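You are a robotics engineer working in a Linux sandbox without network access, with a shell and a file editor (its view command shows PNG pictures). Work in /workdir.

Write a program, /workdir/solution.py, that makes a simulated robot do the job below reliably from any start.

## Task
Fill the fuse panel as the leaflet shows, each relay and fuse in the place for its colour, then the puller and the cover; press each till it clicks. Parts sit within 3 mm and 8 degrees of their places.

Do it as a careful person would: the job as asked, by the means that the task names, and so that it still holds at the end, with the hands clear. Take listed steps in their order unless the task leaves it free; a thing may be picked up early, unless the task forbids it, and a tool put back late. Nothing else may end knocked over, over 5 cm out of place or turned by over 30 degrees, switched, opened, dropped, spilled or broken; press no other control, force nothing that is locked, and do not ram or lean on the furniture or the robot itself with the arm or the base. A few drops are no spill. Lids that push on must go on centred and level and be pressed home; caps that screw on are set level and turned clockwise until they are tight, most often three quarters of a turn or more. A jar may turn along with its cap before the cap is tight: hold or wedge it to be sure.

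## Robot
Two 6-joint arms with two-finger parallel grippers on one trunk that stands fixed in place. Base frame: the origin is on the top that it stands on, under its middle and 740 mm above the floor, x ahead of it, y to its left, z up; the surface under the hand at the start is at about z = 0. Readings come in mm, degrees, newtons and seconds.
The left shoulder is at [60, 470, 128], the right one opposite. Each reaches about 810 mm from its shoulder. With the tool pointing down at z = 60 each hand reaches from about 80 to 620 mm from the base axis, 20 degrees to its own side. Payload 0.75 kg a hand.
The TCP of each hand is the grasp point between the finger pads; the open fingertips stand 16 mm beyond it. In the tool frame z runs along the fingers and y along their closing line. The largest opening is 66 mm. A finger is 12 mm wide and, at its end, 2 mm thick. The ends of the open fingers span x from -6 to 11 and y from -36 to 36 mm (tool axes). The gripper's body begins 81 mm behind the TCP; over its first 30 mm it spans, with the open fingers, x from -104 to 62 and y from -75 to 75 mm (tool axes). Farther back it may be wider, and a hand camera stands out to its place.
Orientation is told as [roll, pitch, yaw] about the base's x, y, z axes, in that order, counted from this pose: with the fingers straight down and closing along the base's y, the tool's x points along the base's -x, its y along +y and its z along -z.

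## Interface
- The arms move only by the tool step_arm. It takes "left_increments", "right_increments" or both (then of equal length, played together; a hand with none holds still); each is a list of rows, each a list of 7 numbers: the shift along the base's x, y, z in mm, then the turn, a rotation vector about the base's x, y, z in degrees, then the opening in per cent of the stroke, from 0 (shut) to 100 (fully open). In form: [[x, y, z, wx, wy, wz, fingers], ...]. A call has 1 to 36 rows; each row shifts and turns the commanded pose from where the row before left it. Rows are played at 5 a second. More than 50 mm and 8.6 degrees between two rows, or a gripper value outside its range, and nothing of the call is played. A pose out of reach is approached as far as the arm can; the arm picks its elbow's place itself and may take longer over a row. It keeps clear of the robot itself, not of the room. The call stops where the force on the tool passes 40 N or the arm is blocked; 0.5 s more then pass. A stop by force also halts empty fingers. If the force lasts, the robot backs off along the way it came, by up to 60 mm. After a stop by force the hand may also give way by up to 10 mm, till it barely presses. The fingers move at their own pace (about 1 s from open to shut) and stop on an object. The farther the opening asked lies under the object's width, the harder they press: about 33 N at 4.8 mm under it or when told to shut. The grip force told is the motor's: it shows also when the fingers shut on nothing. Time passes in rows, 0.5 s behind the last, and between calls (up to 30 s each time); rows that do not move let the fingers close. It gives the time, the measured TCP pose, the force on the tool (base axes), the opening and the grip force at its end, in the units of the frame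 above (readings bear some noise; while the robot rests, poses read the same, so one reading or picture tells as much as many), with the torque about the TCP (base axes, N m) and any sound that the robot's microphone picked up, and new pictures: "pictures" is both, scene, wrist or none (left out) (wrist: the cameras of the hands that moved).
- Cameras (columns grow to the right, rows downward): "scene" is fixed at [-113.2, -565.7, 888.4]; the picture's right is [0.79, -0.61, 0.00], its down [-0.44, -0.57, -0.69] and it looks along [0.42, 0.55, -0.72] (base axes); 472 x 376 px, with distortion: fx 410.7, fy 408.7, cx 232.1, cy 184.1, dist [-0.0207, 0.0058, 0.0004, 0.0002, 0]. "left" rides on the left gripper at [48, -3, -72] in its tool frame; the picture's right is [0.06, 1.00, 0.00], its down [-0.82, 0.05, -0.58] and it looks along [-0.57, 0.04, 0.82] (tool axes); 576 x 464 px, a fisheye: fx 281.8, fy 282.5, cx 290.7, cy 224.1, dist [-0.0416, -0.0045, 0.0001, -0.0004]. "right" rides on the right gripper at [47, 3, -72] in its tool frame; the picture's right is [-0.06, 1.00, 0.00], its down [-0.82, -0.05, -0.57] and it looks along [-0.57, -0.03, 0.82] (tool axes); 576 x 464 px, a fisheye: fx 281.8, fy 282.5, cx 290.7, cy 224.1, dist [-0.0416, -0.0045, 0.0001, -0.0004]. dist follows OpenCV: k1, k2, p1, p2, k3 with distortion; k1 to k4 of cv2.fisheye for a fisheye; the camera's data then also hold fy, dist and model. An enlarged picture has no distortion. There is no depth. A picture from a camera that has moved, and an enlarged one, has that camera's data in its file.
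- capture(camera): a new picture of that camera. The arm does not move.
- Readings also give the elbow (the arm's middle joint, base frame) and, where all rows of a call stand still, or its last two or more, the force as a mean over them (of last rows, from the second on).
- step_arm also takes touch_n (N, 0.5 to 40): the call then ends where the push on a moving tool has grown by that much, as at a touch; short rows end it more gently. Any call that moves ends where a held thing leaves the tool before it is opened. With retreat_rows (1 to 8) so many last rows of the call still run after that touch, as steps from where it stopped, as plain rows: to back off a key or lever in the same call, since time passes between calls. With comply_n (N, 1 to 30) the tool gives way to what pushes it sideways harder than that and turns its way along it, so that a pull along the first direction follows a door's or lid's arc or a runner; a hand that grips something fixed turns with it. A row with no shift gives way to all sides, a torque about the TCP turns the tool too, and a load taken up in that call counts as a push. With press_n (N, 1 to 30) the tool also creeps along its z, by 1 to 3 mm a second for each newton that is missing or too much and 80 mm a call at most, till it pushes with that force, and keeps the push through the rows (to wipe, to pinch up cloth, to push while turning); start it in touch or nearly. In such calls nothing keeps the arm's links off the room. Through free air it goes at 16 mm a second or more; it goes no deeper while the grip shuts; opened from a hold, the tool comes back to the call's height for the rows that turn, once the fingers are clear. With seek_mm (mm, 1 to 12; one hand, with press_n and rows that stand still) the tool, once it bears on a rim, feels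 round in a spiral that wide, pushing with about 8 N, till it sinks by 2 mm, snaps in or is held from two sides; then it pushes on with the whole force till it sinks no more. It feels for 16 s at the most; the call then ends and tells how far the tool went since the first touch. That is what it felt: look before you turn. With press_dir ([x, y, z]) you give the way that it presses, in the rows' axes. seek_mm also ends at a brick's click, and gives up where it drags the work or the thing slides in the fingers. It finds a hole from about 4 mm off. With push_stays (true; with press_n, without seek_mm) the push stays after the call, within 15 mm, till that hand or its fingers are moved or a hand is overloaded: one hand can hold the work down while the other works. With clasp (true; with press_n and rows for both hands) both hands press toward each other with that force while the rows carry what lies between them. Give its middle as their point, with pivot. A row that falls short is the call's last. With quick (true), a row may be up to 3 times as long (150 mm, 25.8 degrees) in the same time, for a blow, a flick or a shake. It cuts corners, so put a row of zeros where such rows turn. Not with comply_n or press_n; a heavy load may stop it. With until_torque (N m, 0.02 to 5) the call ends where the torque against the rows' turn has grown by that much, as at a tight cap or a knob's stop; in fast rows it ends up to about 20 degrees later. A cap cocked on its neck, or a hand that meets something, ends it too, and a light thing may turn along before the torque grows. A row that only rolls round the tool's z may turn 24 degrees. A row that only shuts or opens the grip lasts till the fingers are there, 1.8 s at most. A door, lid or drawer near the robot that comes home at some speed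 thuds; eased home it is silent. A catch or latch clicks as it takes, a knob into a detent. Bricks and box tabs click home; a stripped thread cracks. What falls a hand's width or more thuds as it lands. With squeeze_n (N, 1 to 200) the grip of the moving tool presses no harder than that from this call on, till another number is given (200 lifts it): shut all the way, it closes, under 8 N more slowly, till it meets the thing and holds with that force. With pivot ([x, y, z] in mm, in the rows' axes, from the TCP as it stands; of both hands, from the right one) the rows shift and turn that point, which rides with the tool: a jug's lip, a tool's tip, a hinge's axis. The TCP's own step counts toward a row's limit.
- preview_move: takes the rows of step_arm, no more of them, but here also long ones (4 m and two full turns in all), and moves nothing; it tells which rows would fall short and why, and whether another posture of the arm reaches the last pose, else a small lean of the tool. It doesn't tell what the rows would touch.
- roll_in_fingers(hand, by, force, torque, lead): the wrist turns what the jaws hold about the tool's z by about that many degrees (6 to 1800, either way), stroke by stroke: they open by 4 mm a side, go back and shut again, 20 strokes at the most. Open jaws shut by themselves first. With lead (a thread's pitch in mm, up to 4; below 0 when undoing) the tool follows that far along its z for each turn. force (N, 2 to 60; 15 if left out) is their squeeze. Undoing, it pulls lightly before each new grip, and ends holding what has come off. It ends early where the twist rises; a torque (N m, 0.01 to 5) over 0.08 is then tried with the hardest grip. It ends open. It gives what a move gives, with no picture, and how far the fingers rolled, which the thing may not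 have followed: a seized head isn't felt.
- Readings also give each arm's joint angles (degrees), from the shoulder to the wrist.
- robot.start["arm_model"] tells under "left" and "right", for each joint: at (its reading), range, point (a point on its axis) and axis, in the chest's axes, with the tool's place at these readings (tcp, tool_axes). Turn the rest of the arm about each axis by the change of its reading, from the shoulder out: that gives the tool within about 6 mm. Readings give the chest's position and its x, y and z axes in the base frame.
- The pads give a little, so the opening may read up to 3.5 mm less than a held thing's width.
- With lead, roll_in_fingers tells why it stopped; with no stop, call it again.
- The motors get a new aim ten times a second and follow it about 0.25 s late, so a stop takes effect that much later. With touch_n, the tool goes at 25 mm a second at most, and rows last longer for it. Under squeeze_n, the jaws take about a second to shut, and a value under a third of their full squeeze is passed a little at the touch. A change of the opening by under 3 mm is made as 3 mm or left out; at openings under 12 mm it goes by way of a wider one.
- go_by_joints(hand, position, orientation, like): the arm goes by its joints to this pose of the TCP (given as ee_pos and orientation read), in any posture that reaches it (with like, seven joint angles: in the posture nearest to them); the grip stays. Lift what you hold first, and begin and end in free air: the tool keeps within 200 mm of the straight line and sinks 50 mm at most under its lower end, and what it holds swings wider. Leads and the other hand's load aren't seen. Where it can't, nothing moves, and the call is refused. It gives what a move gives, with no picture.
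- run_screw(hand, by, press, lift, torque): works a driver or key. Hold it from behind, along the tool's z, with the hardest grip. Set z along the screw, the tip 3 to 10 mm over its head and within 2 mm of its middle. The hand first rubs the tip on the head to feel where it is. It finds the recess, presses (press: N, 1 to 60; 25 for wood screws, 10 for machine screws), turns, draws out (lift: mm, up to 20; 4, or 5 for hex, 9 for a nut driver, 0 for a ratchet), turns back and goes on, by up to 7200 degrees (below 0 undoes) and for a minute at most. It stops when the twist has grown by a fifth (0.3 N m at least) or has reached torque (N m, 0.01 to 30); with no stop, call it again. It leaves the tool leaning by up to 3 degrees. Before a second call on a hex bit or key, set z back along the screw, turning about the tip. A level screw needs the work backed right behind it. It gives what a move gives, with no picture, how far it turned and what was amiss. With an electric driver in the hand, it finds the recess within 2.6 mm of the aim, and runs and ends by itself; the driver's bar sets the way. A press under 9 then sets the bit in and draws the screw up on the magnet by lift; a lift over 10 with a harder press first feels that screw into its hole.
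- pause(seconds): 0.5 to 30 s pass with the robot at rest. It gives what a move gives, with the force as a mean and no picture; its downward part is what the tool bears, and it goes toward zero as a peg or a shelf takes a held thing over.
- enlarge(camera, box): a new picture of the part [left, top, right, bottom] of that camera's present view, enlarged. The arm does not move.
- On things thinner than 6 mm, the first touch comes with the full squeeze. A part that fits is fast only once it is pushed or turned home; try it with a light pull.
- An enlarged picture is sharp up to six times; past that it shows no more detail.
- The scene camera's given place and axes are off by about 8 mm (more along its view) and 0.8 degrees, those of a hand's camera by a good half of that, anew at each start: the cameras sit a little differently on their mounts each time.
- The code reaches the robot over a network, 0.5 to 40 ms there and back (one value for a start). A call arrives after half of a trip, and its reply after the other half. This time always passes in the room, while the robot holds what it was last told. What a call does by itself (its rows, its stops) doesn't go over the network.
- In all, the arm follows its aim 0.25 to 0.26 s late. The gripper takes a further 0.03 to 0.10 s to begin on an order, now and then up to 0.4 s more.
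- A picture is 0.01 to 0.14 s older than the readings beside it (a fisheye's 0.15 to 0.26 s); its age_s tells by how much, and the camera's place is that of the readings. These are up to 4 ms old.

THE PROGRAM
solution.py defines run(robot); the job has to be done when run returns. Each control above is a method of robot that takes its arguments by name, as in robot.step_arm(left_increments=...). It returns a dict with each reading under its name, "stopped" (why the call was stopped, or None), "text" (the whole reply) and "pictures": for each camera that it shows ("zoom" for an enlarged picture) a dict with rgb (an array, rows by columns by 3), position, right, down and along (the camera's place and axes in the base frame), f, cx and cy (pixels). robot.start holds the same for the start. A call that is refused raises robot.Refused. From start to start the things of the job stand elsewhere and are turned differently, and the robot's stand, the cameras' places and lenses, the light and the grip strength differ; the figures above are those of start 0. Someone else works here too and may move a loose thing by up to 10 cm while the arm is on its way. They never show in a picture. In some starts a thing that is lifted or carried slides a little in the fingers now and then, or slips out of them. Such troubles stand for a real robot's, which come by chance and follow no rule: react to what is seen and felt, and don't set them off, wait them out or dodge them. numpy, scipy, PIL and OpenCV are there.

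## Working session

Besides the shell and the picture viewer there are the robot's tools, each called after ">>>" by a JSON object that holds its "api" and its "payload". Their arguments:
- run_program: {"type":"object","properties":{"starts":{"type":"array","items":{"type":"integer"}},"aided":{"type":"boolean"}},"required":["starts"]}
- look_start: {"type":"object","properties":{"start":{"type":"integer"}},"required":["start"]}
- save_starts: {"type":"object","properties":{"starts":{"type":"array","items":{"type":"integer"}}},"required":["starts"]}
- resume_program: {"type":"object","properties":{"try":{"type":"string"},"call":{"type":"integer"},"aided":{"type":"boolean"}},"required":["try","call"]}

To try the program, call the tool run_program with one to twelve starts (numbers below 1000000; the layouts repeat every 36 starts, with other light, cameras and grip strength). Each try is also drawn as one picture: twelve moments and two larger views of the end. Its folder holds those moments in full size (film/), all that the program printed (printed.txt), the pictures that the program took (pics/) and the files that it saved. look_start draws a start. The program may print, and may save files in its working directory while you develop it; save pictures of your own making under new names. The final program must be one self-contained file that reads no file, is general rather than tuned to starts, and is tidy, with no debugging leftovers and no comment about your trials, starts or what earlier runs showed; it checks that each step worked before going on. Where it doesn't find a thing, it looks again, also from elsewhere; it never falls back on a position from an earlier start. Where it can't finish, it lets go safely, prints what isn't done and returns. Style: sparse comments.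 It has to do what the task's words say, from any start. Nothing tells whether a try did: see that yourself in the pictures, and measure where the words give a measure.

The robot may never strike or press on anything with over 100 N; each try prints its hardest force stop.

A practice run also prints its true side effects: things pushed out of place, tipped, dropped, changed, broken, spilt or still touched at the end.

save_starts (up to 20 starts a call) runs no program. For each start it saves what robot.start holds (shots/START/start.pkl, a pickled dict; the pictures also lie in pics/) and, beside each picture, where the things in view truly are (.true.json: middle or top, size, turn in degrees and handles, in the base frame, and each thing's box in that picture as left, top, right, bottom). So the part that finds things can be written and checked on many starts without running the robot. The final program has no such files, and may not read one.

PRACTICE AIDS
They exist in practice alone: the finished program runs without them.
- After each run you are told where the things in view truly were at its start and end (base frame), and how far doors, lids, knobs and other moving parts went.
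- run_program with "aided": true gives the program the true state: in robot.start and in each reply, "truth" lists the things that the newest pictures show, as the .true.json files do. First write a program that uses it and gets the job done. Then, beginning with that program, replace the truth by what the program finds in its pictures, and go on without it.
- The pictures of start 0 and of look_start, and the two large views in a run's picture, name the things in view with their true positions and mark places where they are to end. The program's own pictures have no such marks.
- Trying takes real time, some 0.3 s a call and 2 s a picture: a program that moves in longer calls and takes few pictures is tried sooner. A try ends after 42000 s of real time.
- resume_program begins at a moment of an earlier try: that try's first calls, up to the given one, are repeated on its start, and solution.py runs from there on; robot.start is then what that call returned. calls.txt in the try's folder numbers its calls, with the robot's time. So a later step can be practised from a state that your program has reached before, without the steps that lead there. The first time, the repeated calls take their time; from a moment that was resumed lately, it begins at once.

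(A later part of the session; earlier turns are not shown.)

```bash
cd /workdir && cat src/60_find.py
```

```text
# ---------------------------------------------------------------- finding things

def plan_view(views, colour, z):
    """How far the views agree on a colour, for each cell of a level."""
    points = grid(z)
    seen = sum(seen_on(view, view.open, points) for view in views)
    return (sum(seen_on(view, view.open * likeness(view, colour), points) for view in views) / (seen + 0.3)).astype(np.float32)


def rectangles(image, size, rim, allowed, count):
    """The best places of a rectangle that is filled in the image and has an empty rim: (score, pose)."""
    reach = int((np.hypot(*size) / 2 + rim) / CELL) + 1
    offsets = np.stack(np.meshgrid(*[np.arange(-reach, reach + 1) * CELL] * 2, indexing='ij'), -1)
    yaws, scores = np.arange(0, 180, 4), []
    for yaw in yaws:
        out = (np.abs(offsets @ about(2, yaw * DEG)[:2, :2]) - np.array(size) / 2).max(-1)
        inner, outer = ramp(out, 2, -2), ramp(out, 0, 4) * (out < rim)
        scores.append(cv2.filter2D(image, -1, (inner / inner.sum() - outer / outer.sum()).astype(np.float32)))
    best, found = np.max(scores, 0) * allowed, []
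    for _ in range(count):
        cell = np.unravel_index(best.argmax(), best.shape)
        yaw = yaws[np.argmax([score[cell] for score in scores])]
        found.append((best[cell], pose(about(2, yaw * DEG), grid(0)[cell])))
        best[np.linalg.norm(grid(0) - grid(0)[cell], axis=-1) < max(size) * 0.7] = 0
    return found


KINDS = {'black': 'cube', 'grey': 'cube', 'purple': 'slim', 'teal': 'slim',
         'orange': 'fuse', 'yellow': 'fuse', 'blue': 'fuse', 'green': 'fuse', 'red': 'fuse', 'white': 'puller'}
PULLER_SLOT = shift(55.5, -26.5, 4)  # in its carrier
LATTICE = np.array(list(itertools.product(np.linspace(-0.5, 0.5, 4), repeat=3)))
QUARTER_TURNS = Rotation.create_group('O').as_matrix().round()


def size_of(kind):
    return BODY[kind][1] - BODY[kind][0]


def enclosed(view, sums, size, r, p):
    """The evidence within the outlines of boxes (rotations r, middles p), from its sums along the rows."""
    signs = np.array(list(itertools.product((-1, 1), repeat=3)))
    ends = view.project(signs * size / 2 @ r.swapaxes(1, 2) + p[:, None])
    eye = np.einsum('nji,nj->ni', r, view.at[:3, 3] - p)
    total, steps = np.zeros(len(r)), (np.arange(8)[:, None] + 0.5) / 8
    for k, (a, sign) in itertools.product(range(3), enumerate(signs)):
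        if sign[k] < 0:
            i, j, b = (k + 1) % 3, (k + 2) % 3, a + (4 >> k)
            facing = (eye[:, i] * sign[i] > size[i] / 2) * 1 - (eye[:, j] * sign[j] > size[j] / 2)
            way = ends[:, b] - ends[:, a]
            col, row = np.moveaxis(np.clip(ends[:, a, None] + steps * way[:, None] + 0.5, 0, view.size - 1).astype(int), -1, 0)
            total -= sign[i] * sign[j] * facing * sums[row, col].mean(1) * way[:, 1]
    return total


def box_poses(view, evidence, patch, size, terrain, level):
    """Poses of a box resting on the terrain whose outline fills the patch, the best first: (score, pose)."""
    rng = np.random.default_rng(0)
    near = cv2.dilate(patch.astype(np.uint8), square(9)) > 0
    sums = np.cumsum(np.where(near, evidence, np.minimum(evidence, 0)), 1)
    centre, area = np.mean(np.nonzero(patch), 1)[::-1], patch.sum()

    def gap(r, p):
        return terrain.gap(LATTICE * size @ r.swapaxes(1, 2) + p[:, None])

    def score(r, p):
        height = gap(r, p)
        return (enclosed(view, sums, size, r, p) / area - 0.04 * np.maximum(-1.5 - height, 0)
                - 0.008 * np.maximum(height - 2, 0))

    if level:
        r = (about(2, np.arange(0, 180, 5) * DEG)[:, None] @ [np.eye(3), about(0, np.pi / 2), about(1, np.pi / 2)]).reshape(-1, 3, 3)
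    else:
        r = Rotation.random(2500, 0).as_matrix()
    z = np.full(len(r), size.min() / 2)
    for _ in range(3):
        p = view.ground(np.tile(centre, (len(r), 1)), z[:, None])
        z = z - np.clip(gap(r, p), -8, 8)
    scores = score(r, p)
    best = [k + 3 * n for k in range(3) for n in np.argsort(-scores[k::3])[:7 if level else 14]]
    r, p = r[best], p[best]
    for step in (1, 0.7, 0.5, 0.35, 0.25, 0.15, 0.1):
        d = rng.standard_normal((len(r), 40, 6)) * step * np.r_[2.5, 2.5, 2, np.array([not level, not level, 0.6]) * 8 * DEG]
        d[:, 0] = 0
        rs = Rotation.from_rotvec(d[..., 3:].reshape(-1, 3)).as_matrix() @ np.repeat(r, 40, 0)
        ps = (p[:, None] + d[..., :3]).reshape(-1, 3)
        scores = score(rs, ps)
        best = scores.reshape(-1, 40).argmax(1) + 40 * np.arange(len(r))
        r, p, scores = rs[best], ps[best], scores[best]
    found = []
    for k in np.argsort(-scores):
        if all(np.abs(np.abs(r[k].T @ at[:3, :3]) * size - np.diag(size)).max() > 5 for _, at in found):
            found.append((scores[k], pose(r[k], p[k])))
    return [(score, at) for score, at in found[:6] if score > found[0][0] - 0.3]


def turned_alike(kind, at, within=3.5):
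    """The poses in which a part's body takes up the same room as in this one."""
    size, middle = size_of(kind), shift(*BODY[kind].mean(0))
    turns = [r for r in QUARTER_TURNS if np.abs(np.abs(r) @ size - size).max() < within]
    return [at @ middle @ pose(r) @ inv(middle) for r in turns if kind in KEYED or r[0, 0] > 0]


def at_rest(view, at, kind, terrain, level):
    """The pose slid along the line of sight onto the terrain; a level one is trued up."""
    middle = shift(*BODY[kind].mean(0))
    at = at @ middle
    if level:
        up = at[:3, :3] @ at[2, :3].round()
        at[:3, :3] = rot(np.cross(unit(up), EZ)) @ at[:3, :3]
    points = apply(at, LATTICE * size_of(kind))
    gap = points[:, 2].min() - np.percentile(terrain.under(points), 70) if level else np.clip(terrain.gap(points), -3, 3)
    sight = at[:3, 3] - view.at[:3, 3]
    return shift(*-sight / sight[2] * gap) @ at @ inv(middle)


def on_blades(view, at, kind):
    """A relay that stands upright on the bench does so on its blades."""
    sight = apply(at, BODY[kind].mean(0)) - view.at[:3, 3]
    return shift(*sight / sight[2] * (BLADE - at[2, 3])) @ at if kind in KEYED and at[2, 2] > 0.97 and at[2, 3] < 10 else at


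def best_fits(kind, guesses, mm, degrees, view, screens):
    fits = [Fit(SHAPES[kind], guess, sway(shift(*guess[:3, 3]), guess, mm, degrees), [view], screens, floor=0.03, searches=0)
            for guess in guesses]
    return sorted(fits, key=lambda fit: -fit.support)


def fit_part(view, evidence, patch, kind, terrain, may_lean):
    """The part that a patch shows: its pose, and from 0 to 1 how well that fits."""
    size, middle, options = size_of(kind), shift(*BODY[kind].mean(0)), []
    screens, near = view.fingers(), cv2.dilate(patch.astype(np.uint8), square(9)) > 0
    for level in (True, False)[:1 + may_lean]:
        for filled, at in box_poses(view, evidence, patch, size, terrain, level):
            cov = sway(shift(*at[:3, 3]), at @ inv(middle), *((2, [0.8, 0.8, 5]) if level else (1.5, 5)))
            fit = Fit(BARE[kind], at @ inv(middle), cov, [view], screens, floor=0.03, searches=1)
            inside = shade(view, [(fit.at, BODY[kind])])
            filled = (evidence * inside * (near | (evidence < 0))).sum() / patch.sum()
            options.append((filled + 1.5 * fit.score + 0.1 * level, filled, fit, level))
            _, filled, fit, best_level = max(options, key=lambda option: option[0])
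            if filled > 0.9 and fit.share > 0.9:
                break
        if filled > 0.88 and fit.share > 0.88:
            break
    at, level = fit.at, best_level

    def worth(fit):
        sunk = -terrain.gap(apply(fit.at, [[0, 0, 2 - BLADE * bool(BLADES[kind])]]))
        return fit.support - 2 * max(sunk, 0) * (fit.at[2, 2] < 0.97 or fit.at[2, 3] < 8)

    guesses = [on_blades(view, guess, kind) for guess in turned_alike(kind, at)]
    fit = max(best_fits(kind, guesses, 1, [1, 1, 2] if level else 3, view, screens), key=worth)
    at = at_rest(view, fit.at, kind, terrain, level and np.abs(fit.at[2, :3]).max() > 0.993)
    return on_blades(view, at, kind), min(filled + 0.15, fit.share)


def halves(patch):
    pixels = np.argwhere(patch) - np.argwhere(patch).mean(0)
    first = np.zeros_like(patch)
    first[patch] = pixels @ np.linalg.svd(pixels, full_matrices=False)[2][0] > 0
    return [first, patch & ~first]


def apart(a, b):
    return np.linalg.norm((a.middle() - b.middle())[:2])


def overlap(a, b):
    return apart(a, b) < (18 if 'cube' in (a.kind, b.kind) else 8)


def blocks_of(things):
    return [block for thing in things if thing for block in thing.blocks()]


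def flat(at):
    return pose(axes(EZ, at[:3, 0]), at[:3, 3] * [1, 1, 0])


def fit_cover(at, view):
    return Fit(SHAPES['cover'], at, spread([5, 5, 2], [0.7, 0.7, 4]), [view], view.fingers(), floor=0.025)


def find_cover(views, allowed):
    """Tries the cover's shape wherever the views agree on a dark bar at its handle's height."""
    best, least = None, 0.68
    for _, at in rectangles(plan_view(views, 'black', 70) ** 3, (16, 70), 10, allowed, 12):
        showing = [view for view in views if seen_on(view, view.open, apply(at, corners(HANDLE))).all()]
        fits = [fit_cover(at, view) for view in sorted(showing, key=lambda view: np.linalg.norm((view.at - at)[:3, 3]))[:2]]
        if fits and np.mean([fit.share for fit in fits]) > least:
            best, least = max(fits, key=lambda fit: fit.share), np.mean([fit.share for fit in fits])
    return best and Thing('cover', 'clear', flat(best.at))


class Scene:
    """What is where on the bench."""

    def __init__(self):
        self.panel, self.cover, self.face = None, None, panel_shape()
        self.carriers, self.loose, self.seated = [], [], []
        self.ground, self.outside = np.zeros(EXTENT, np.float32), Relief([])

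    def colours(self):
        """Those still to be found; a stray puller is only told from the rest once they are gone."""
        return {colour for _, colour, _, _ in SOCKETS[len(self.seated):-1]} or {'white'}

    def fixtures(self):
        return blocks_of([self.panel, self.cover, *self.carriers, *self.seated])

    def relief(self, without=None):
        things = [self.panel, self.cover, *self.carriers, *self.seated, *self.loose]
        return Relief(blocks_of(thing for thing in things if thing is not without), self.ground)

    def terrain(self):
        """What a loose part can lie on."""
        return Relief([(at, b + [[1.5, 1.5, 0], [-1.5, -1.5, 0]]) for at, b in self.fixtures()])

    def seat(self, thing):
        self.seated.append(thing)
        self.face.join(thing.shape, apply(inv(self.panel.at), thing.at[:3, 3]), 0.3 if thing.colour == 'black' else 0.7)

    def forget(self, thing):
        if thing is self.cover:
            self.cover = None
        else:
            self.loose.remove(thing)

    def remember(self, thing):
        if thing.kind == 'cover':
            self.cover = thing
        else:
            self.loose.append(thing)

    def map(self, views, shoulders):
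        """Finds all but the panel anew in wide views."""
        cells = grid(0)
        allowed = (Relief(self.panel.blocks()).under(cells, 20) == 0) & (cells[..., 0] > 120) & (cells[..., 0] < 580)
        self.carriers = [Thing('carrier', 'grey', Fit(SHAPES['carrier'], at, spread([3, 3, 0.3], [0.1, 0.1, 2]), views).at)
                         for score, at in rectangles(plan_view(views, 'grey', 16), (168, 100), 12, allowed, 2) if score > 0.55]
        self.cover = find_cover(views, allowed)
        clutter = Clutter()
        for view in views:
            clutter.carve(view, self.fixtures())
        self.ground, taken = clutter.heights(shoulders)
        self.outside = Relief([], taken)
        slots = [carrier.at @ turn(EZ, angle) @ PULLER_SLOT for carrier in self.carriers for angle in (0, 180)]
        self.loose = self.hints(views) + self.pullers(views, slots) * (len(self.seated) < len(SOCKETS))

    def evidences(self, view):
        """For each colour and pixel: 1 where a loose part shows, below 0 where none can be, 0 where that is unknown."""
        dark, carriers = (shade(view, blocks_of(things), 1.5) for things in ([self.panel, self.cover, *self.seated], self.carriers))
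        labels = shade(view, [(self.panel.at, box((-62, -44), 180, (DECK - 1, DECK + 1)))], 1)
        against = 0.15 + 0.85 * likeness(view, 'wood') * ramp(view.tones[2], 0.3, 0.5) + 0.3 * (dark | carriers)
        for colour in self.colours():
            like = likeness(view, colour)
            seated = shade(view, blocks_of(thing for thing in self.seated if thing.colour == colour or colour == 'white'), 2)
            doubt = {'black': dark, 'grey': dark | carriers, 'white': carriers | labels}.get(colour, labels & (like > 0.3))
            doubt = doubt | seated | ~view.open
            yield colour, np.where(doubt, 0, like - (1 - like) * against).astype(np.float32)

    def spots(self, view, evidence, kind, terrain):
        """Patches on the bench that are about as large as such a part: mask, place, area in parts."""
        width, thick, height = size_of(kind)
        per_mm = view.f[0] / (view.at[2, 3] - thick)
        mask = cv2.morphologyEx((evidence > 0.1).astype(np.uint8), cv2.MORPH_CLOSE, square(int(1.5 * per_mm) + 1))
        mask = cv2.morphologyEx(mask, cv2.MORPH_OPEN, square(int((10 if kind == 'cube' else 3) * per_mm) + 1))
        _, labels, stats, centres = cv2.connectedComponentsWithStats(mask)
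        for k in np.flatnonzero(stats[:, 4] > 20)[1:]:
            ray = view.ground(np.tile(centres[k], (40, 1)), np.arange(78, -1, -2)[:, None] + 0.7 * thick)
            place = ray[np.argmax(ray[:, 2] - 0.7 * thick <= terrain.under(ray) + 0.01)]
            pixel = view.rays(centres[k] + [[0, 0], [1, 0], [0, 1]]) * np.linalg.norm(place - view.at[:3, 3])
            area = stats[k, 4] * np.linalg.norm(np.cross(*(pixel[1:] - pixel[0]))) / (width * height)
            if 0.3 + 0.2 * (kind == 'cube') < area < 3.4 and not self.outside.under(place, 10 * (kind == 'cube')):
                yield labels == k, place, area

    def hints(self, views):
        """Places where wide views agree on a patch of a part's colour."""
        terrain, found, spots = self.terrain(), [], {colour: [] for colour in KINDS}
        for view in views:
            for colour, evidence in self.evidences(view):
                spots[colour] += [place for _, place, _ in self.spots(view, evidence, KINDS[colour], terrain)]
        for colour, kind in KINDS.items():
            places = np.reshape(spots[colour], (-1, 3))
            while len(places):
                near = np.linalg.norm((places[:, None] - places)[..., :2], axis=-1) < 13
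                members = near[near.sum(1).argmax()]
                place = places[members].mean(0)
                places = places[np.linalg.norm((places - place)[:, :2], axis=1) > 20]
                thing = Thing(kind, colour, shift(*place - BODY[kind].mean(0)), False)
                thing.merit = members.sum() / (sum(seen_on(view, view.open, place) for view in views) + 0.5)
                thing.colour = 'brown' if colour == 'orange' and self.on_carrier(place) else colour
                found += [thing] * bool(thing.merit > 0.15 and members.sum() >= min(2, len(views)))
        return found

    def parts(self, view):
        """The loose parts that show whole in an enlarged view."""
        terrain, found, shut = self.terrain(), [], cv2.dilate((~view.open).astype(np.uint8), square(5)) > 0
        spots = [(colour, evidence, *spot) for colour, evidence in self.evidences(view)
                 for spot in self.spots(view, evidence, KINDS[colour], terrain)]
        for colour, evidence, patch, place, area in spots:
            if (patch & shut).any():
                continue
            kind, several = KINDS[colour], area > (2.3 if KINDS[colour] == 'cube' else 1.7)
            crowded = several or sum(np.linalg.norm(other[3] - place) < 36 for other in spots) > 1
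            for piece in halves(patch) if several else [patch]:
                at, merit = fit_part(view, evidence, piece, kind, terrain, crowded or terrain.under(place, 26) > 0)
                found.append(Thing(kind, colour, at, merit > 0.74))
                found[-1].merit, found[-1].colour = merit, self.true_colour(view, found[-1])
        found.sort(key=lambda thing: -thing.merit)
        return [thing for k, thing in enumerate(found) if not any(overlap(thing, other) for other in found[:k])]

    def true_colour(self, view, thing):
        """Tells black from grey, and orange from the brown of the spare fuse in its carrier."""
        value = np.median(np.r_[view.tones[2][shade(view, [(thing.at, BODY[thing.kind])], -1.5)], 0.5])
        if thing.kind == 'cube':
            return 'grey' if value > 0.58 else 'black'
        return 'brown' if thing.colour == 'orange' and value < 0.85 and self.on_carrier(thing.middle()) else thing.colour

    def on_carrier(self, place):
        return any((np.abs(apply(inv(thing.at), place)[:2]) < thing.shape.boxes[0][1, :2]).all() for thing in self.carriers)

    def pullers(self, views, slots):
        """How well a puller standing at each of these poses fits the views."""
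        found = []
        for at in slots:
            screens = block_solids([(at, box(60, 60, (-4, 11.5)))]) + views[0].fingers() * (len(views) == 1)
            fit = Fit(SHAPES['puller'], at, spread([3.5, 3.5, 0.2], [1, 1, 3]), views, screens, floor=0.03)
            top = apply(fit.at, LATTICE * [8, 4, 0] + [0, 0, HEIGHT['puller']])
            white = max(seen_on(view, likeness(view, 'white'), top).mean() for view in views)
            found.append(Thing('puller', 'white', fit.at, len(views) == 1 and fit.share * white > 0.6 and fit.count > 26))
            found[-1].merit = min(fit.share * white, 0.75)
        return found

    def update(self, close, wide):
        """Takes in a close look: what it shows replaces what was thought to be there."""
        def in_view(thing):
            return seen_on(close, close.open, thing.middle() + corners(box(30, 30, 0))).all()

        slots = [thing.at for thing in self.loose if thing.kind == 'puller' and self.on_carrier(thing.middle()) and in_view(thing)]
        found = self.parts(close) + [thing for thing in self.pullers([close], slots) if thing.merit > 0.5]
        wood = likeness(close, 'wood')
        for old in list(self.loose):
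            heirs = [new for new in found if overlap(new, old) or (new.colour == old.colour and apart(new, old) < 22)]
            if heirs:
                new = min(heirs, key=lambda thing: apart(thing, old) - 10 * (thing.colour == old.colour))
                if old.sure and old.fresh and old.merit > new.merit + 0.05 and new.colour == old.colour:
                    found.remove(new)
                    continue
                new.sights, new.shunned = max(new.sights, old.sights, key=len), old.shunned
                self.loose.remove(old)
            elif in_view(old):
                old.sure, old.merit = False, old.merit / 2
                bare = seen_on(close, wood, old.middle() + LATTICE * [16, 16, 0]).mean() > 0.85
                if bare or old.merit < 0.1 or old.kind == 'puller':
                    self.loose.remove(old)
        for thing in found:
            thing.fresh = True
        self.loose += found
        wanted = [colour for _, colour, _, _ in SOCKETS[len(self.seated):]]
        for thing in self.hints([wide]):
            known = sum(other.colour == thing.colour and other.merit > 0.3 for other in self.loose)
            if known < wanted.count(thing.colour) and not in_view(thing) and all(apart(thing, other) > 22 for other in self.loose):
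                thing.merit = 0.3
                self.loose.append(thing)
```

```bash
cd /workdir && cat src/80_job.py src/90_work.py
```

```text
# ---------------------------------------------------------------- getting about and looking

SURVEY = (  # x, y, z, heading, slant of the left and the right hand
    ((360, 470, 280, 10, -10), (360, -150, 250, 15, -3)), ((170, 310, 280, 0, -15), (170, -90, 280, -5, -10)),
    ((380, 330, 280, 25, -10), (260, -220, 280, 0, -10)), ((360, 150, 250, -15, -3), (170, -310, 280, 0, -15)),
    ((170, 90, 280, 5, -10), (380, -330, 280, -25, -10)))


class Explorer:
    """Moves the hands through free air and keeps the scene up to date."""

    def __init__(self, robot):
        self.body, self.scene = Body(robot), Scene()
        self.arms, self.sights, self.hold, self.surveys = self.body.arms, [], None, 0
        for arm in self.arms:
            view = HandView(robot.start['pictures'][arm.hand], arm)
            view.at = arm.mount
            fit = Fit(finger_shape(FULL_OPENING), np.eye(4), sway(arm.mount, np.eye(4), [3, 3, 5], [.3, .3, .5]), [view], floor=0.03)
            if fit.share > 0.6:
                arm.mount = inv(fit.at) @ arm.mount
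            self.body.glide(arm, arm.q)

    def other(self, arm):
        return self.arms[arm is self.arms[0]]

    def holds(self, arm):
        return self.hold is not None and self.hold.arm is arm

    def move(self, arm, path, rest=0):
        stopped = self.body.play({arm: path}, rest)
        if self.holds(arm) and arm.opening < 3:
            raise Trouble(f'the {self.hold.thing} slipped out of the {arm.hand} hand')
        if stopped:
            raise Trouble(f'the {arm.hand} hand was stopped: {stopped}')

    def go(self, arm, tool, rest=0):
        """To a pose in free air, above whatever lies between."""
        points = hand_points(max(arm.grip, arm.opening))
        if self.holds(arm):
            points = np.r_[points, self.hold.points()]
        self.move(arm, route(arm, tool, self.scene.relief(), points), rest)

    def lift(self, arm, by, rest=0):
        self.move(arm, arm.line(arm.true(raised(arm, arm.true(), arm.true()[2, 3] + by)), 14), rest)

    def park(self, arm):
        arm.correct()
        tool = upright(260, np.sign(arm.shoulder[1]) * 330, 200)
        if np.linalg.norm(arm.true()[:3, 3] - tool[:3, 3]) > 25:
            self.go(arm, tool)

    def sight(self, view, guess, cov, least=300):
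        """Fits the panel in a view; if that is good, keeps it for the calibration and gives the panel's seeming pose."""
        screens, veiled = view.fingers(), self.holds(view.arm) and self.hold.kind == 'cover'
        if self.holds(view.arm):
            screens += placed(view.tool() @ self.hold.at, self.hold.thing.shape.solids)
        fit = Fit(self.scene.face, guess, cov, [view], screens)
        if fit.share < (0.5 if veiled else 0.64) or fit.count < least:
            return None
        if self.scene.panel is None:
            self.sights.append((view.arm, view.q, inv(fit.at) @ view.tool(), fit.cov))
        return fit.at

    def register(self, view, mm=3.0, degrees=0.8):
        """Corrects the view and its arm by the panel, if enough of that shows."""
        arm, tool, panel = view.arm, view.tool(), self.scene.panel.at
        seen = self.sight(view, panel, sway(tool, panel, mm, degrees), 120)
        if seen is not None:
            arm.correct(view.q, panel @ inv(seen) @ tool)
            view.at = arm.true(view.q) @ arm.mount
        return seen is not None

    def survey(self):
        """Looks over the whole bench, from other places each time."""
        body, scene, views = self.body, self.scene, []
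        if self.surveys > 4:
            raise Unfinished('not all things are to be found')
        aside = np.array([[0, 0, 0, 0, 0], [-25, 20, -20, 20, 12], [-15, -25, -35, -20, 5]][self.surveys % 3])
        self.surveys += 1
        for arm in self.arms:
            if scene.panel:
                self.park(arm)
            arm.grip = FULL_OPENING
        body.play({arm: arm.line(shift(z=np.clip(240 - arm.true()[2, 3], 0, 60)) @ arm.true()) for arm in self.arms})
        for pair in SURVEY:
            body.play({arm: arm.swing(arm.solve(upright(*p + aside))) for arm, p in zip(self.arms, pair)}, rest=1)
            views += [body.look(arm) for arm in self.arms]
        if scene.panel is None:
            views += self.find_panel(views)
        for view in views:
            view.at = view.arm.true(view.q) @ view.arm.mount
        scene.map(views, [arm.shoulder for arm in self.arms])
        for arm in self.arms:
            self.park(arm)

    def find_panel(self, views):
        """Places the panel and calibrates both arms on it; gives the further views that this took."""
        def spot(view):
            guess = spot_panel(view, view.tool())
            return guess and self.sight(view, *guess)

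        found = [at for at in map(spot, views) if at is not None]
        if not found:
            raise Trouble('the panel is not in sight')
        panel, more = calibrate(self.arms, self.sights, flat(found[0])), []
        for arm, side in zip(self.arms, (1, -1)):
            other = self.other(arm)
            self.body.play({other: other.swing(other.solve(upright(260, -side * 330, 250)))})
            for dx, heading, slant in ((-70, -40 * side, 10), (10, 10 * side, -5), (-30, -80 * side, 5)):
                tools = [upright(panel[0, 3] + dx, panel[1, 3] + side * dy, 175, heading, slant) for dy in range(20, 250, 20)]
                tools = [tool for tool in tools if arm.room(tool) > 6]
                if tools:
                    self.body.play({arm: arm.swing(arm.solve(tools[0]))}, rest=1)
                    more.append(self.body.look(arm))
                    self.sight(more[-1], panel, sway(more[-1].tool(), panel, 5, 1.5))
        self.scene.panel = Thing('panel', 'black', calibrate(self.arms, self.sights, panel))
        return more

    def examine(self, thing):
        """Looks closely at a thing and what lies around it, from a new side."""
        scene, cover = self.scene, thing.kind == 'cover'
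        place, relief = thing.middle() + [0, 0, 35 * cover], scene.relief(thing)
        options = [(arm, *vantage(arm, place, 250 if cover else 200, relief, thing.sights)) for arm in self.arms]
        arm, tool, _ = min(options, key=lambda option: option[2] + np.linalg.norm(option[0].shoulder - place) / 200)
        thing.sights.append(tool[:3, :3] @ SIGHT)
        self.park(self.other(arm))
        arm.correct()
        arm.grip = FULL_OPENING
        self.go(arm, tool, rest=1)
        wide = self.body.look(arm)
        self.register(wide)
        if cover:
            fit = fit_cover(thing.at, wide)
            scene.cover = Thing('cover', 'clear', flat(fit.at)) if fit.share > 0.68 else find_cover([wide], True)
            if scene.cover:
                scene.cover.merit, scene.cover.fresh = fit.share, fit.share > 0.68
                scene.cover.sights, scene.cover.shunned = thing.sights, thing.shunned
        else:
            scene.update(self.body.look(arm, place + corners(box(115, 115, 10))), wide)

    def locate(self, kind, colour, seat):
        """A loose thing of this colour that has just been seen well."""
        def doubt(thing):
            trouble = len(thing.shunned) + len(thing.sights) * (not thing.sure)
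            return trouble - 2 * thing.fresh * thing.sure - 4 * min(thing.merit, 0.55) + thing.middle()[1] * seat[1, 3] / 1e5

        for _ in range(30):
            things = [thing for thing in (self.scene.cover, *self.scene.loose) if thing and thing.colour == colour]
            things = [thing for thing in things if len(thing.sights) < 3 or (thing.sure and kind != 'cover') or thing.merit > 0.5]
            if not things:
                self.survey()
                continue
            thing = min(things, key=doubt)
            if thing.fresh and (thing.sure or len(thing.sights) >= 3):
                thing.sure = True
                return thing
            self.examine(thing)
        raise Trouble(f'the {colour} {kind} is not to be made out')


# ---------------------------------------------------------------- the work

TRAVEL = {'cube': BLADE, 'slim': BLADE, 'fuse': BLADE, 'puller': 13.6, 'cover': DECK - LEDGE}  # from the mouth to the seat
SEAT_Z = {'cube': SOCKET_TOP, 'slim': SOCKET_TOP, 'fuse': SOCKET_TOP, 'puller': SOCKET_TOP - 13.6, 'cover': LEDGE}
ENTERED = {'cube': 8, 'slim': 8, 'fuse': 8, 'puller': 6.5, 'cover': 5}  # lower than this over the seat, it has found its way in
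FORCES = (6, 12, 19, 26, 32, 38, 44)
DITHER = (0, 0, 1.5, -1.5, 0, 3, -3)  # along the tool's x, which a single view tells least well


def around(at, kind, margin):
    """Points for an enlarged view of a part, or of the cover's handle."""
    b = HANDLE if kind == 'cover' else gripped_box(kind, 2 * bool(BLADES[kind]))
    return apply(at, corners(b + np.array([[-margin], [margin]]) * (1 + (kind == 'puller'))))


def stripe_turn(view, kind, at):
    """The turn about its axis that brings a relay's stripe to where it shows, and how plain that is."""
    (outer, inner), ends = KEYED[kind]
    x = np.add.outer([outer - 0.6, (outer + inner) / 2, inner + 0.8], np.arange(-1.5, 1.6, 0.25))
    points = np.stack(np.broadcast_arrays(x[..., None], np.linspace(*ends, 25)[2:-2], HEIGHT[kind]), -1)
    angles, marks = range(0, 360, 90 if kind == 'cube' else 180), []
    for angle in angles:
        pale = np.log(view.sample(view.smooth.min(-1), view.project(apply(at @ turn(EZ, angle), points))) + 9)
        steps = pale[1] - pale[::2]
        marks.append(max(np.percentile((sign * steps).min(0), 20, axis=1).max() for sign in (1, -1)[:1 + (kind == 'cube')]))
    return angles[np.argmax(marks)], max(marks) - sorted(marks)[-2]


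class Fitter(Explorer):
    def install(self, kind, colour, x, y):
        """Brings a thing of this colour into its seat."""
        seat = self.scene.panel.at @ shift(x, y, SEAT_Z[kind])
        dither = itertools.cycle(DITHER)
        for thing in self.scene.loose:
            thing.fresh, thing.sights = False, []
        for _ in range(16):
            try:
                if self.bring(self.locate(kind, colour, seat), seat, dither):
                    self.scene.seat(Thing(kind, colour, seat))
                    return
            except Trouble as trouble:
                print(f'{colour} {kind}: {trouble}')
                self.recover()
        raise Unfinished(f'the {colour} {kind} would not go in')

    def bring(self, thing, seat, dither):
        """Takes a thing as far towards its seat as one go allows; tells whether it is in."""
        plan = None if self.lies_on(thing) else best_grasp(thing, self.arms, seat, self.scene.relief(thing), thing.shunned)[1]
        if plan is None:
            thing, seat, plan = self.make_room(thing)
            if plan is None:
                return False
        self.pick(thing, *plan)
        for _ in range(6):
            hold = self.hold
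            cost, step, plan = next_step(hold, self.other(hold.arm), seat, self.scene.relief())
            if cost == np.inf:
                break
            if step == 'set down':
                self.set_down(plan)
                return False
            if step == 'hand over':
                self.hand_over(*plan)
            else:
                hold.at = plan
                if self.plug_in(seat, next(dither)):
                    return True
        raise Trouble('it sits badly in the fingers')

    def lies_on(self, thing):
        """The loose parts that lie on this one."""
        points = apply(thing.at, BODY[thing.kind].mean(0) + 0.8 * LATTICE * size_of(thing.kind)) if thing.kind in BODY else None
        return [other for other in self.scene.loose if points is not None and other is not thing and other.sure
                and apart(other, thing) < 40 and other.middle()[2] > thing.middle()[2]
                and Relief(other.blocks()).gap(points) < 0]

    def make_room(self, thing):
        """Looks again at what hems a thing in; gives a neighbour to put aside, and the plan to take it."""
        near = sorted((other for other in self.scene.loose if other is not thing and apart(other, thing) < 60),
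                      key=lambda other: (other not in self.lies_on(thing), apart(other, thing)))
        for other in near:
            if not other.sure and len(other.sights) < 2:
                self.examine(other)
                return thing, None, None
            if not other.sure:
                self.scene.loose.remove(other)
                return thing, None, None
            if other.colour not in ('brown', 'white'):
                plan = best_grasp(other, self.arms, None, self.scene.relief(other), other.shunned)[1]
                if plan:
                    return other, None, plan
        thing.fresh = False
        thing.shunned.append(np.zeros((4, 4)))
        raise Trouble('there is no way to take it')

    # ---- taking and laying down

    def behold(self, arm, thing, mm, degrees):
        """Fits a thing right under the hand."""
        view, scene = self.body.look(arm, around(thing.at, thing.kind, 9)), self.scene
        cov = sway(shift(*thing.middle() + [0, 0, 40 * (thing.kind == 'cover')]), thing.at, mm, degrees)
        screens = view.fingers() + block_solids(blocks_of([*scene.carriers, *scene.seated]))
        screens += block_solids(scene.panel.blocks()) if thing.at[2, 3] > 20 else []
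        return Fit(thing.shape, thing.at, cov, [view], screens, floor=0.03)

    def pick(self, thing, hold, grip, opening):
        body, arm, kind = self.body, hold.arm, thing.kind
        self.park(self.other(arm))
        thing.fresh, arm.grip = False, opening
        self.go(arm, thing.at @ grip @ shift(z=-HOVER), rest=1)
        fit = self.behold(arm, thing, 2.5, [0.7, 0.7, 3] if np.abs(thing.at[2, :3]).max() > 0.998 else 4)
        tool = fit.at @ grip
        if fit.share < min(0.7, thing.merit - 0.12) or np.linalg.norm((tool - thing.at @ grip)[:3, 3]) > 11:
            thing.sure = kind == 'cover'
            raise Trouble('it does not lie as expected')
        thing.shunned.append(tool)
        thing.at, relief = fit.at, self.scene.relief()
        ways = [tool @ shift(z=-back) for back in (14, 20, 28, 36)]
        above = next((way for way in ways if relief.gap(apply(way, finger_points(opening)), 7) > 4), ways[-1])
        body.line_up(arm, above, tool, 1.2, 3)
        self.move(arm, arm.line(tool, 8))
        body.grip(arm, 0, squeeze_n=12 if hold.axis() == 2 else 200)
        if not -4.5 < arm.opening - hold.width() < 4:
            body.grip(arm, max(opening, arm.opening + 6))
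            self.move(arm, arm.line(above))
            raise Trouble('the fingers missed it')
        self.scene.forget(thing)
        self.hold, hold.origin = hold, tool
        self.lift(arm, 45, rest=1)
        self.look_in_hand(doubtful=kind in BODY and (kind != 'puller' or thing.at[2, 2] < 0.9))

    def look_in_hand(self, doubtful=False):
        """Finds how the thing sits between the fingers; gives by how many mm and degrees that has changed."""
        hold = self.hold
        arm, kind, before = hold.arm, hold.kind, hold.at
        view = self.body.look(arm, None if kind == 'cover' else around(hold.pose(), kind, 9))
        view.at, fits = arm.mount, []
        screens = finger_solids(arm.opening) + placed(inv(arm.true()) @ self.scene.panel.at, self.scene.face.solids) * (kind != 'cover')
        for wide in (1, 2.5):
            cov = sway(shift(*CONTACT), before, [2 * wide, 0.7, 2 * wide], [2, 4 * wide, 2])
            fits.append(Fit(hold.thing.shape, before, cov, [view], screens, floor=0.03))
            if doubtful and fits[-1].share > 0.4:
                fits += best_fits(kind, turned_alike(kind, fits[-1].at), 1, 2, view, screens)[:1]
            fit = max(fits, key=lambda f: f.support + 4 * (f.at[:3, 2] @ before[:3, 2] > 0.7))
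            if fit.share > 0.75:
                break
        if fit.share < 0.5:
            raise Trouble('it is not to be made out between the fingers')
        hold.at = fit.at
        if kind in KEYED and lean(hold.at[:3, 2], -EZ) < 35:
            angle, plainness = stripe_turn(view, kind, hold.at)
            hold.at = hold.at @ turn(EZ, angle * (plainness > 0.25))
        change = twist(inv(before) @ hold.at)
        return np.linalg.norm(change[:3]) + np.linalg.norm(change[3:]) / DEG

    def set_down(self, tool):
        hold, arm = self.hold, self.hold.arm
        self.park(self.other(arm))
        self.go(arm, shift(z=30) @ tool)
        self.move(arm, arm.line(tool, 8))
        self.hold = None
        self.body.grip(arm, hold.width() + 9)
        thing = hold.thing
        thing.at, thing.fresh, thing.merit, thing.sights, thing.shunned = tool @ hold.at, True, 0.9, [], thing.shunned[:-1]
        self.scene.remember(thing)
        self.move(arm, arm.line(arm.true() @ shift(z=-40)))

    def hand_over(self, place, taken):
        body, hold = self.body, self.hold
        giver, taker, depth = hold.arm, taken.arm, DEPTH[hold.kind]
        giver.correct()
        self.go(giver, place @ inv(hold.at), rest=1)
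        if self.look_in_hand() > 7:
            return
        place, taker.grip = hold.pose(), taken.width() + 10
        tool = place @ inv(taken.at)
        self.go(taker, tool @ shift(z=-depth - 65))
        self.move(taker, taker.line(tool @ shift(z=-depth - 18)), rest=1)
        view = body.look(taker, around(place, hold.kind, 12))
        screens = view.fingers() + placed(giver.true(), finger_solids(giver.opening))
        fit = Fit(hold.thing.shape, place, spread([3, 3, 1.5], 1), [view], screens, floor=0.03)
        if fit.share > 0.55:
            tool = fit.at @ inv(taken.at)
        body.line_up(taker, tool @ shift(z=-depth - 7), tool, 1.2, 3)
        self.move(taker, taker.line(tool, 8))
        body.grip(taker, 0, squeeze_n=200)
        if -4.5 < taker.opening - taken.width() < 3:
            self.hold, taken.origin = taken, None
            done = giver
        else:
            done = taker
        body.grip(done, (hold if done is giver else taken).width() + 10)
        self.move(done, done.line(done.true() @ shift(z=-65)))
        self.park(done)
        self.look_in_hand()

    # ---- plugging in

    def plug_in(self, seat, dither):
        """Lowers the held thing into its seat and presses it home; tells whether it got in."""
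        body, hold = self.body, self.hold
        arm, travel, entered = hold.arm, TRAVEL[hold.kind], ENTERED[hold.kind]

        def at(height):
            return seat @ shift(z=height) @ inv(hold.at) @ shift(x=dither)

        self.park(self.other(arm))
        arm.correct()
        self.go(arm, at(travel + 16), rest=1)
        if self.look_in_hand() > 12:
            return False
        self.register(body.look(arm))
        for _ in range(2):
            body.line_up(arm, at(travel + 4), at(travel - 5), 0.8)
            self.register(body.look(arm), 1.5, 0.4)
            if np.linalg.norm((arm.true() @ hold.at - at(0) @ hold.at)[:2, 3]) < 1:
                break
        else:
            body.line_up(arm, at(travel + 4), at(travel - 5), 0.8)
        body.heard.clear()
        self.move(arm, np.r_[arm.line(at(travel - 5), 4), arm.line(at(0), 4, arm.solve(at(travel - 5)))], rest=1)
        self.press(arm, at(0), entered)
        if not body.heard and (arm.true() - at(0))[2, 3] < entered:
            self.look_in_hand()
        *aside, height = (hold.pose() - seat)[:3, 3]
        if not body.heard and not (-4.5 < height < entered and np.linalg.norm(aside) < 4):
            self.move(arm, arm.line(at(travel + 16)), rest=1)
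            return False
        self.hold = None
        body.grip(arm, hold.release())
        self.lift(arm, 32, rest=1)
        if not body.heard:
            hold.thing.at = seat @ shift(z=max(height, 1))
            self.press_home(arm, hold.thing, seat)
        return True

    def press(self, arm, tool, entered):
        """Pushes down towards a pose, harder and harder, until it clicks, is stuck outside or slides off."""
        for force in FORCES:
            *aside, height = (arm.true() - tool)[:3, 3]
            if self.body.heard or height < -4 or np.linalg.norm(aside) > 6 or (force > 12 and height > entered):
                break
            if self.body.push(arm, arm.solve(tool), force):
                break
        self.body.push(arm, arm.q, 0)

    def press_home(self, arm, thing, seat):
        """Presses with shut fingers on a thing that stands in its seat; if it does not click, it counts as loose again."""
        body, r = self.body, axes(-EZ, arm.true()[:3, 0])
        r = r if arm.room(pose(r, arm.true()[:3, 3])) > 2 else arm.true()[:3, :3]
        for last in (False, False, True):
            fit = self.behold(arm, thing, [1.5, 1.5, 2.5], [3, 3, 2])
            thing.fresh, thing.merit, thing.sights = fit.share > 0.55, fit.share, []
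            thing.sure = thing.fresh or thing.kind == 'cover'
            if last or not thing.fresh:
                break
            top = apply(fit.at, [0, 0, HEIGHT[thing.kind]])
            tool = pose(r, [*top[:2], seat[2, 3] + HEIGHT[thing.kind]] - r @ TIP)
            body.grip(arm, 0)
            body.line_up(arm, shift(z=14) @ tool, tool, 1)
            body.play({arm: arm.line(shift(z=-2.5) @ tool, 4)}, rest=1)
            self.press(arm, tool, ENTERED[thing.kind])
            self.lift(arm, 24)
            if body.heard:
                return
            body.grip(arm, 30)
        self.scene.remember(thing)
        raise Trouble('it did not click')

    # ---- when something goes wrong

    def recover(self):
        """Frees both hands and brings them clear."""
        hold = self.hold
        for arm in self.arms:
            if not self.holds(arm) and lean(arm.true()[:3, 2], -EZ) > 25:
                self.body.play({arm: arm.line(arm.true() @ shift(z=-40))})
        if hold and hold.arm.opening > 3:
            try:
                self.lift(hold.arm, 40)
                tool = setting_down(hold, self.arms, self.scene.relief())[1] if hold.kind in BODY else None
                if tool is not None or hold.origin is not None:
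                    self.set_down(hold.origin if tool is None else tool)
                    hold.thing.fresh = False
            except Trouble as trouble:
                print(trouble)
        if self.hold:
            self.hold, thing = None, hold.thing
            self.body.grip(hold.arm, hold.width() + 10)
            place = hold.pose()[:3, 3] * [1, 1, 0]
            thing.at = shift(*place + self.scene.terrain().under(place) * EZ) @ (thing.at if thing.kind == 'cover' else np.eye(4))
            thing.sure, thing.fresh, thing.merit, thing.sights = thing.kind == 'cover', False, 0.6, []
            self.scene.remember(thing)
        for arm in self.arms:
            self.body.play({arm: arm.line(arm.true(raised(arm, arm.true(), 110)))})


def run(robot):
    fitter, todo = Fitter(robot), [*SOCKETS, ('cover', 'clear', 0, 0)]
    try:
        while fitter.scene.panel is None:
            with contextlib.suppress(Trouble):
                fitter.survey()
        while todo:
            fitter.install(*todo[0])
            del todo[0]
    except Unfinished as reason:
        print(f'Giving up: {reason}. Not done:', ', '.join(f'{colour} {kind}' for kind, colour, _, _ in todo))
    for arm in fitter.arms:
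        with contextlib.suppress(Trouble):
            fitter.park(arm)
```

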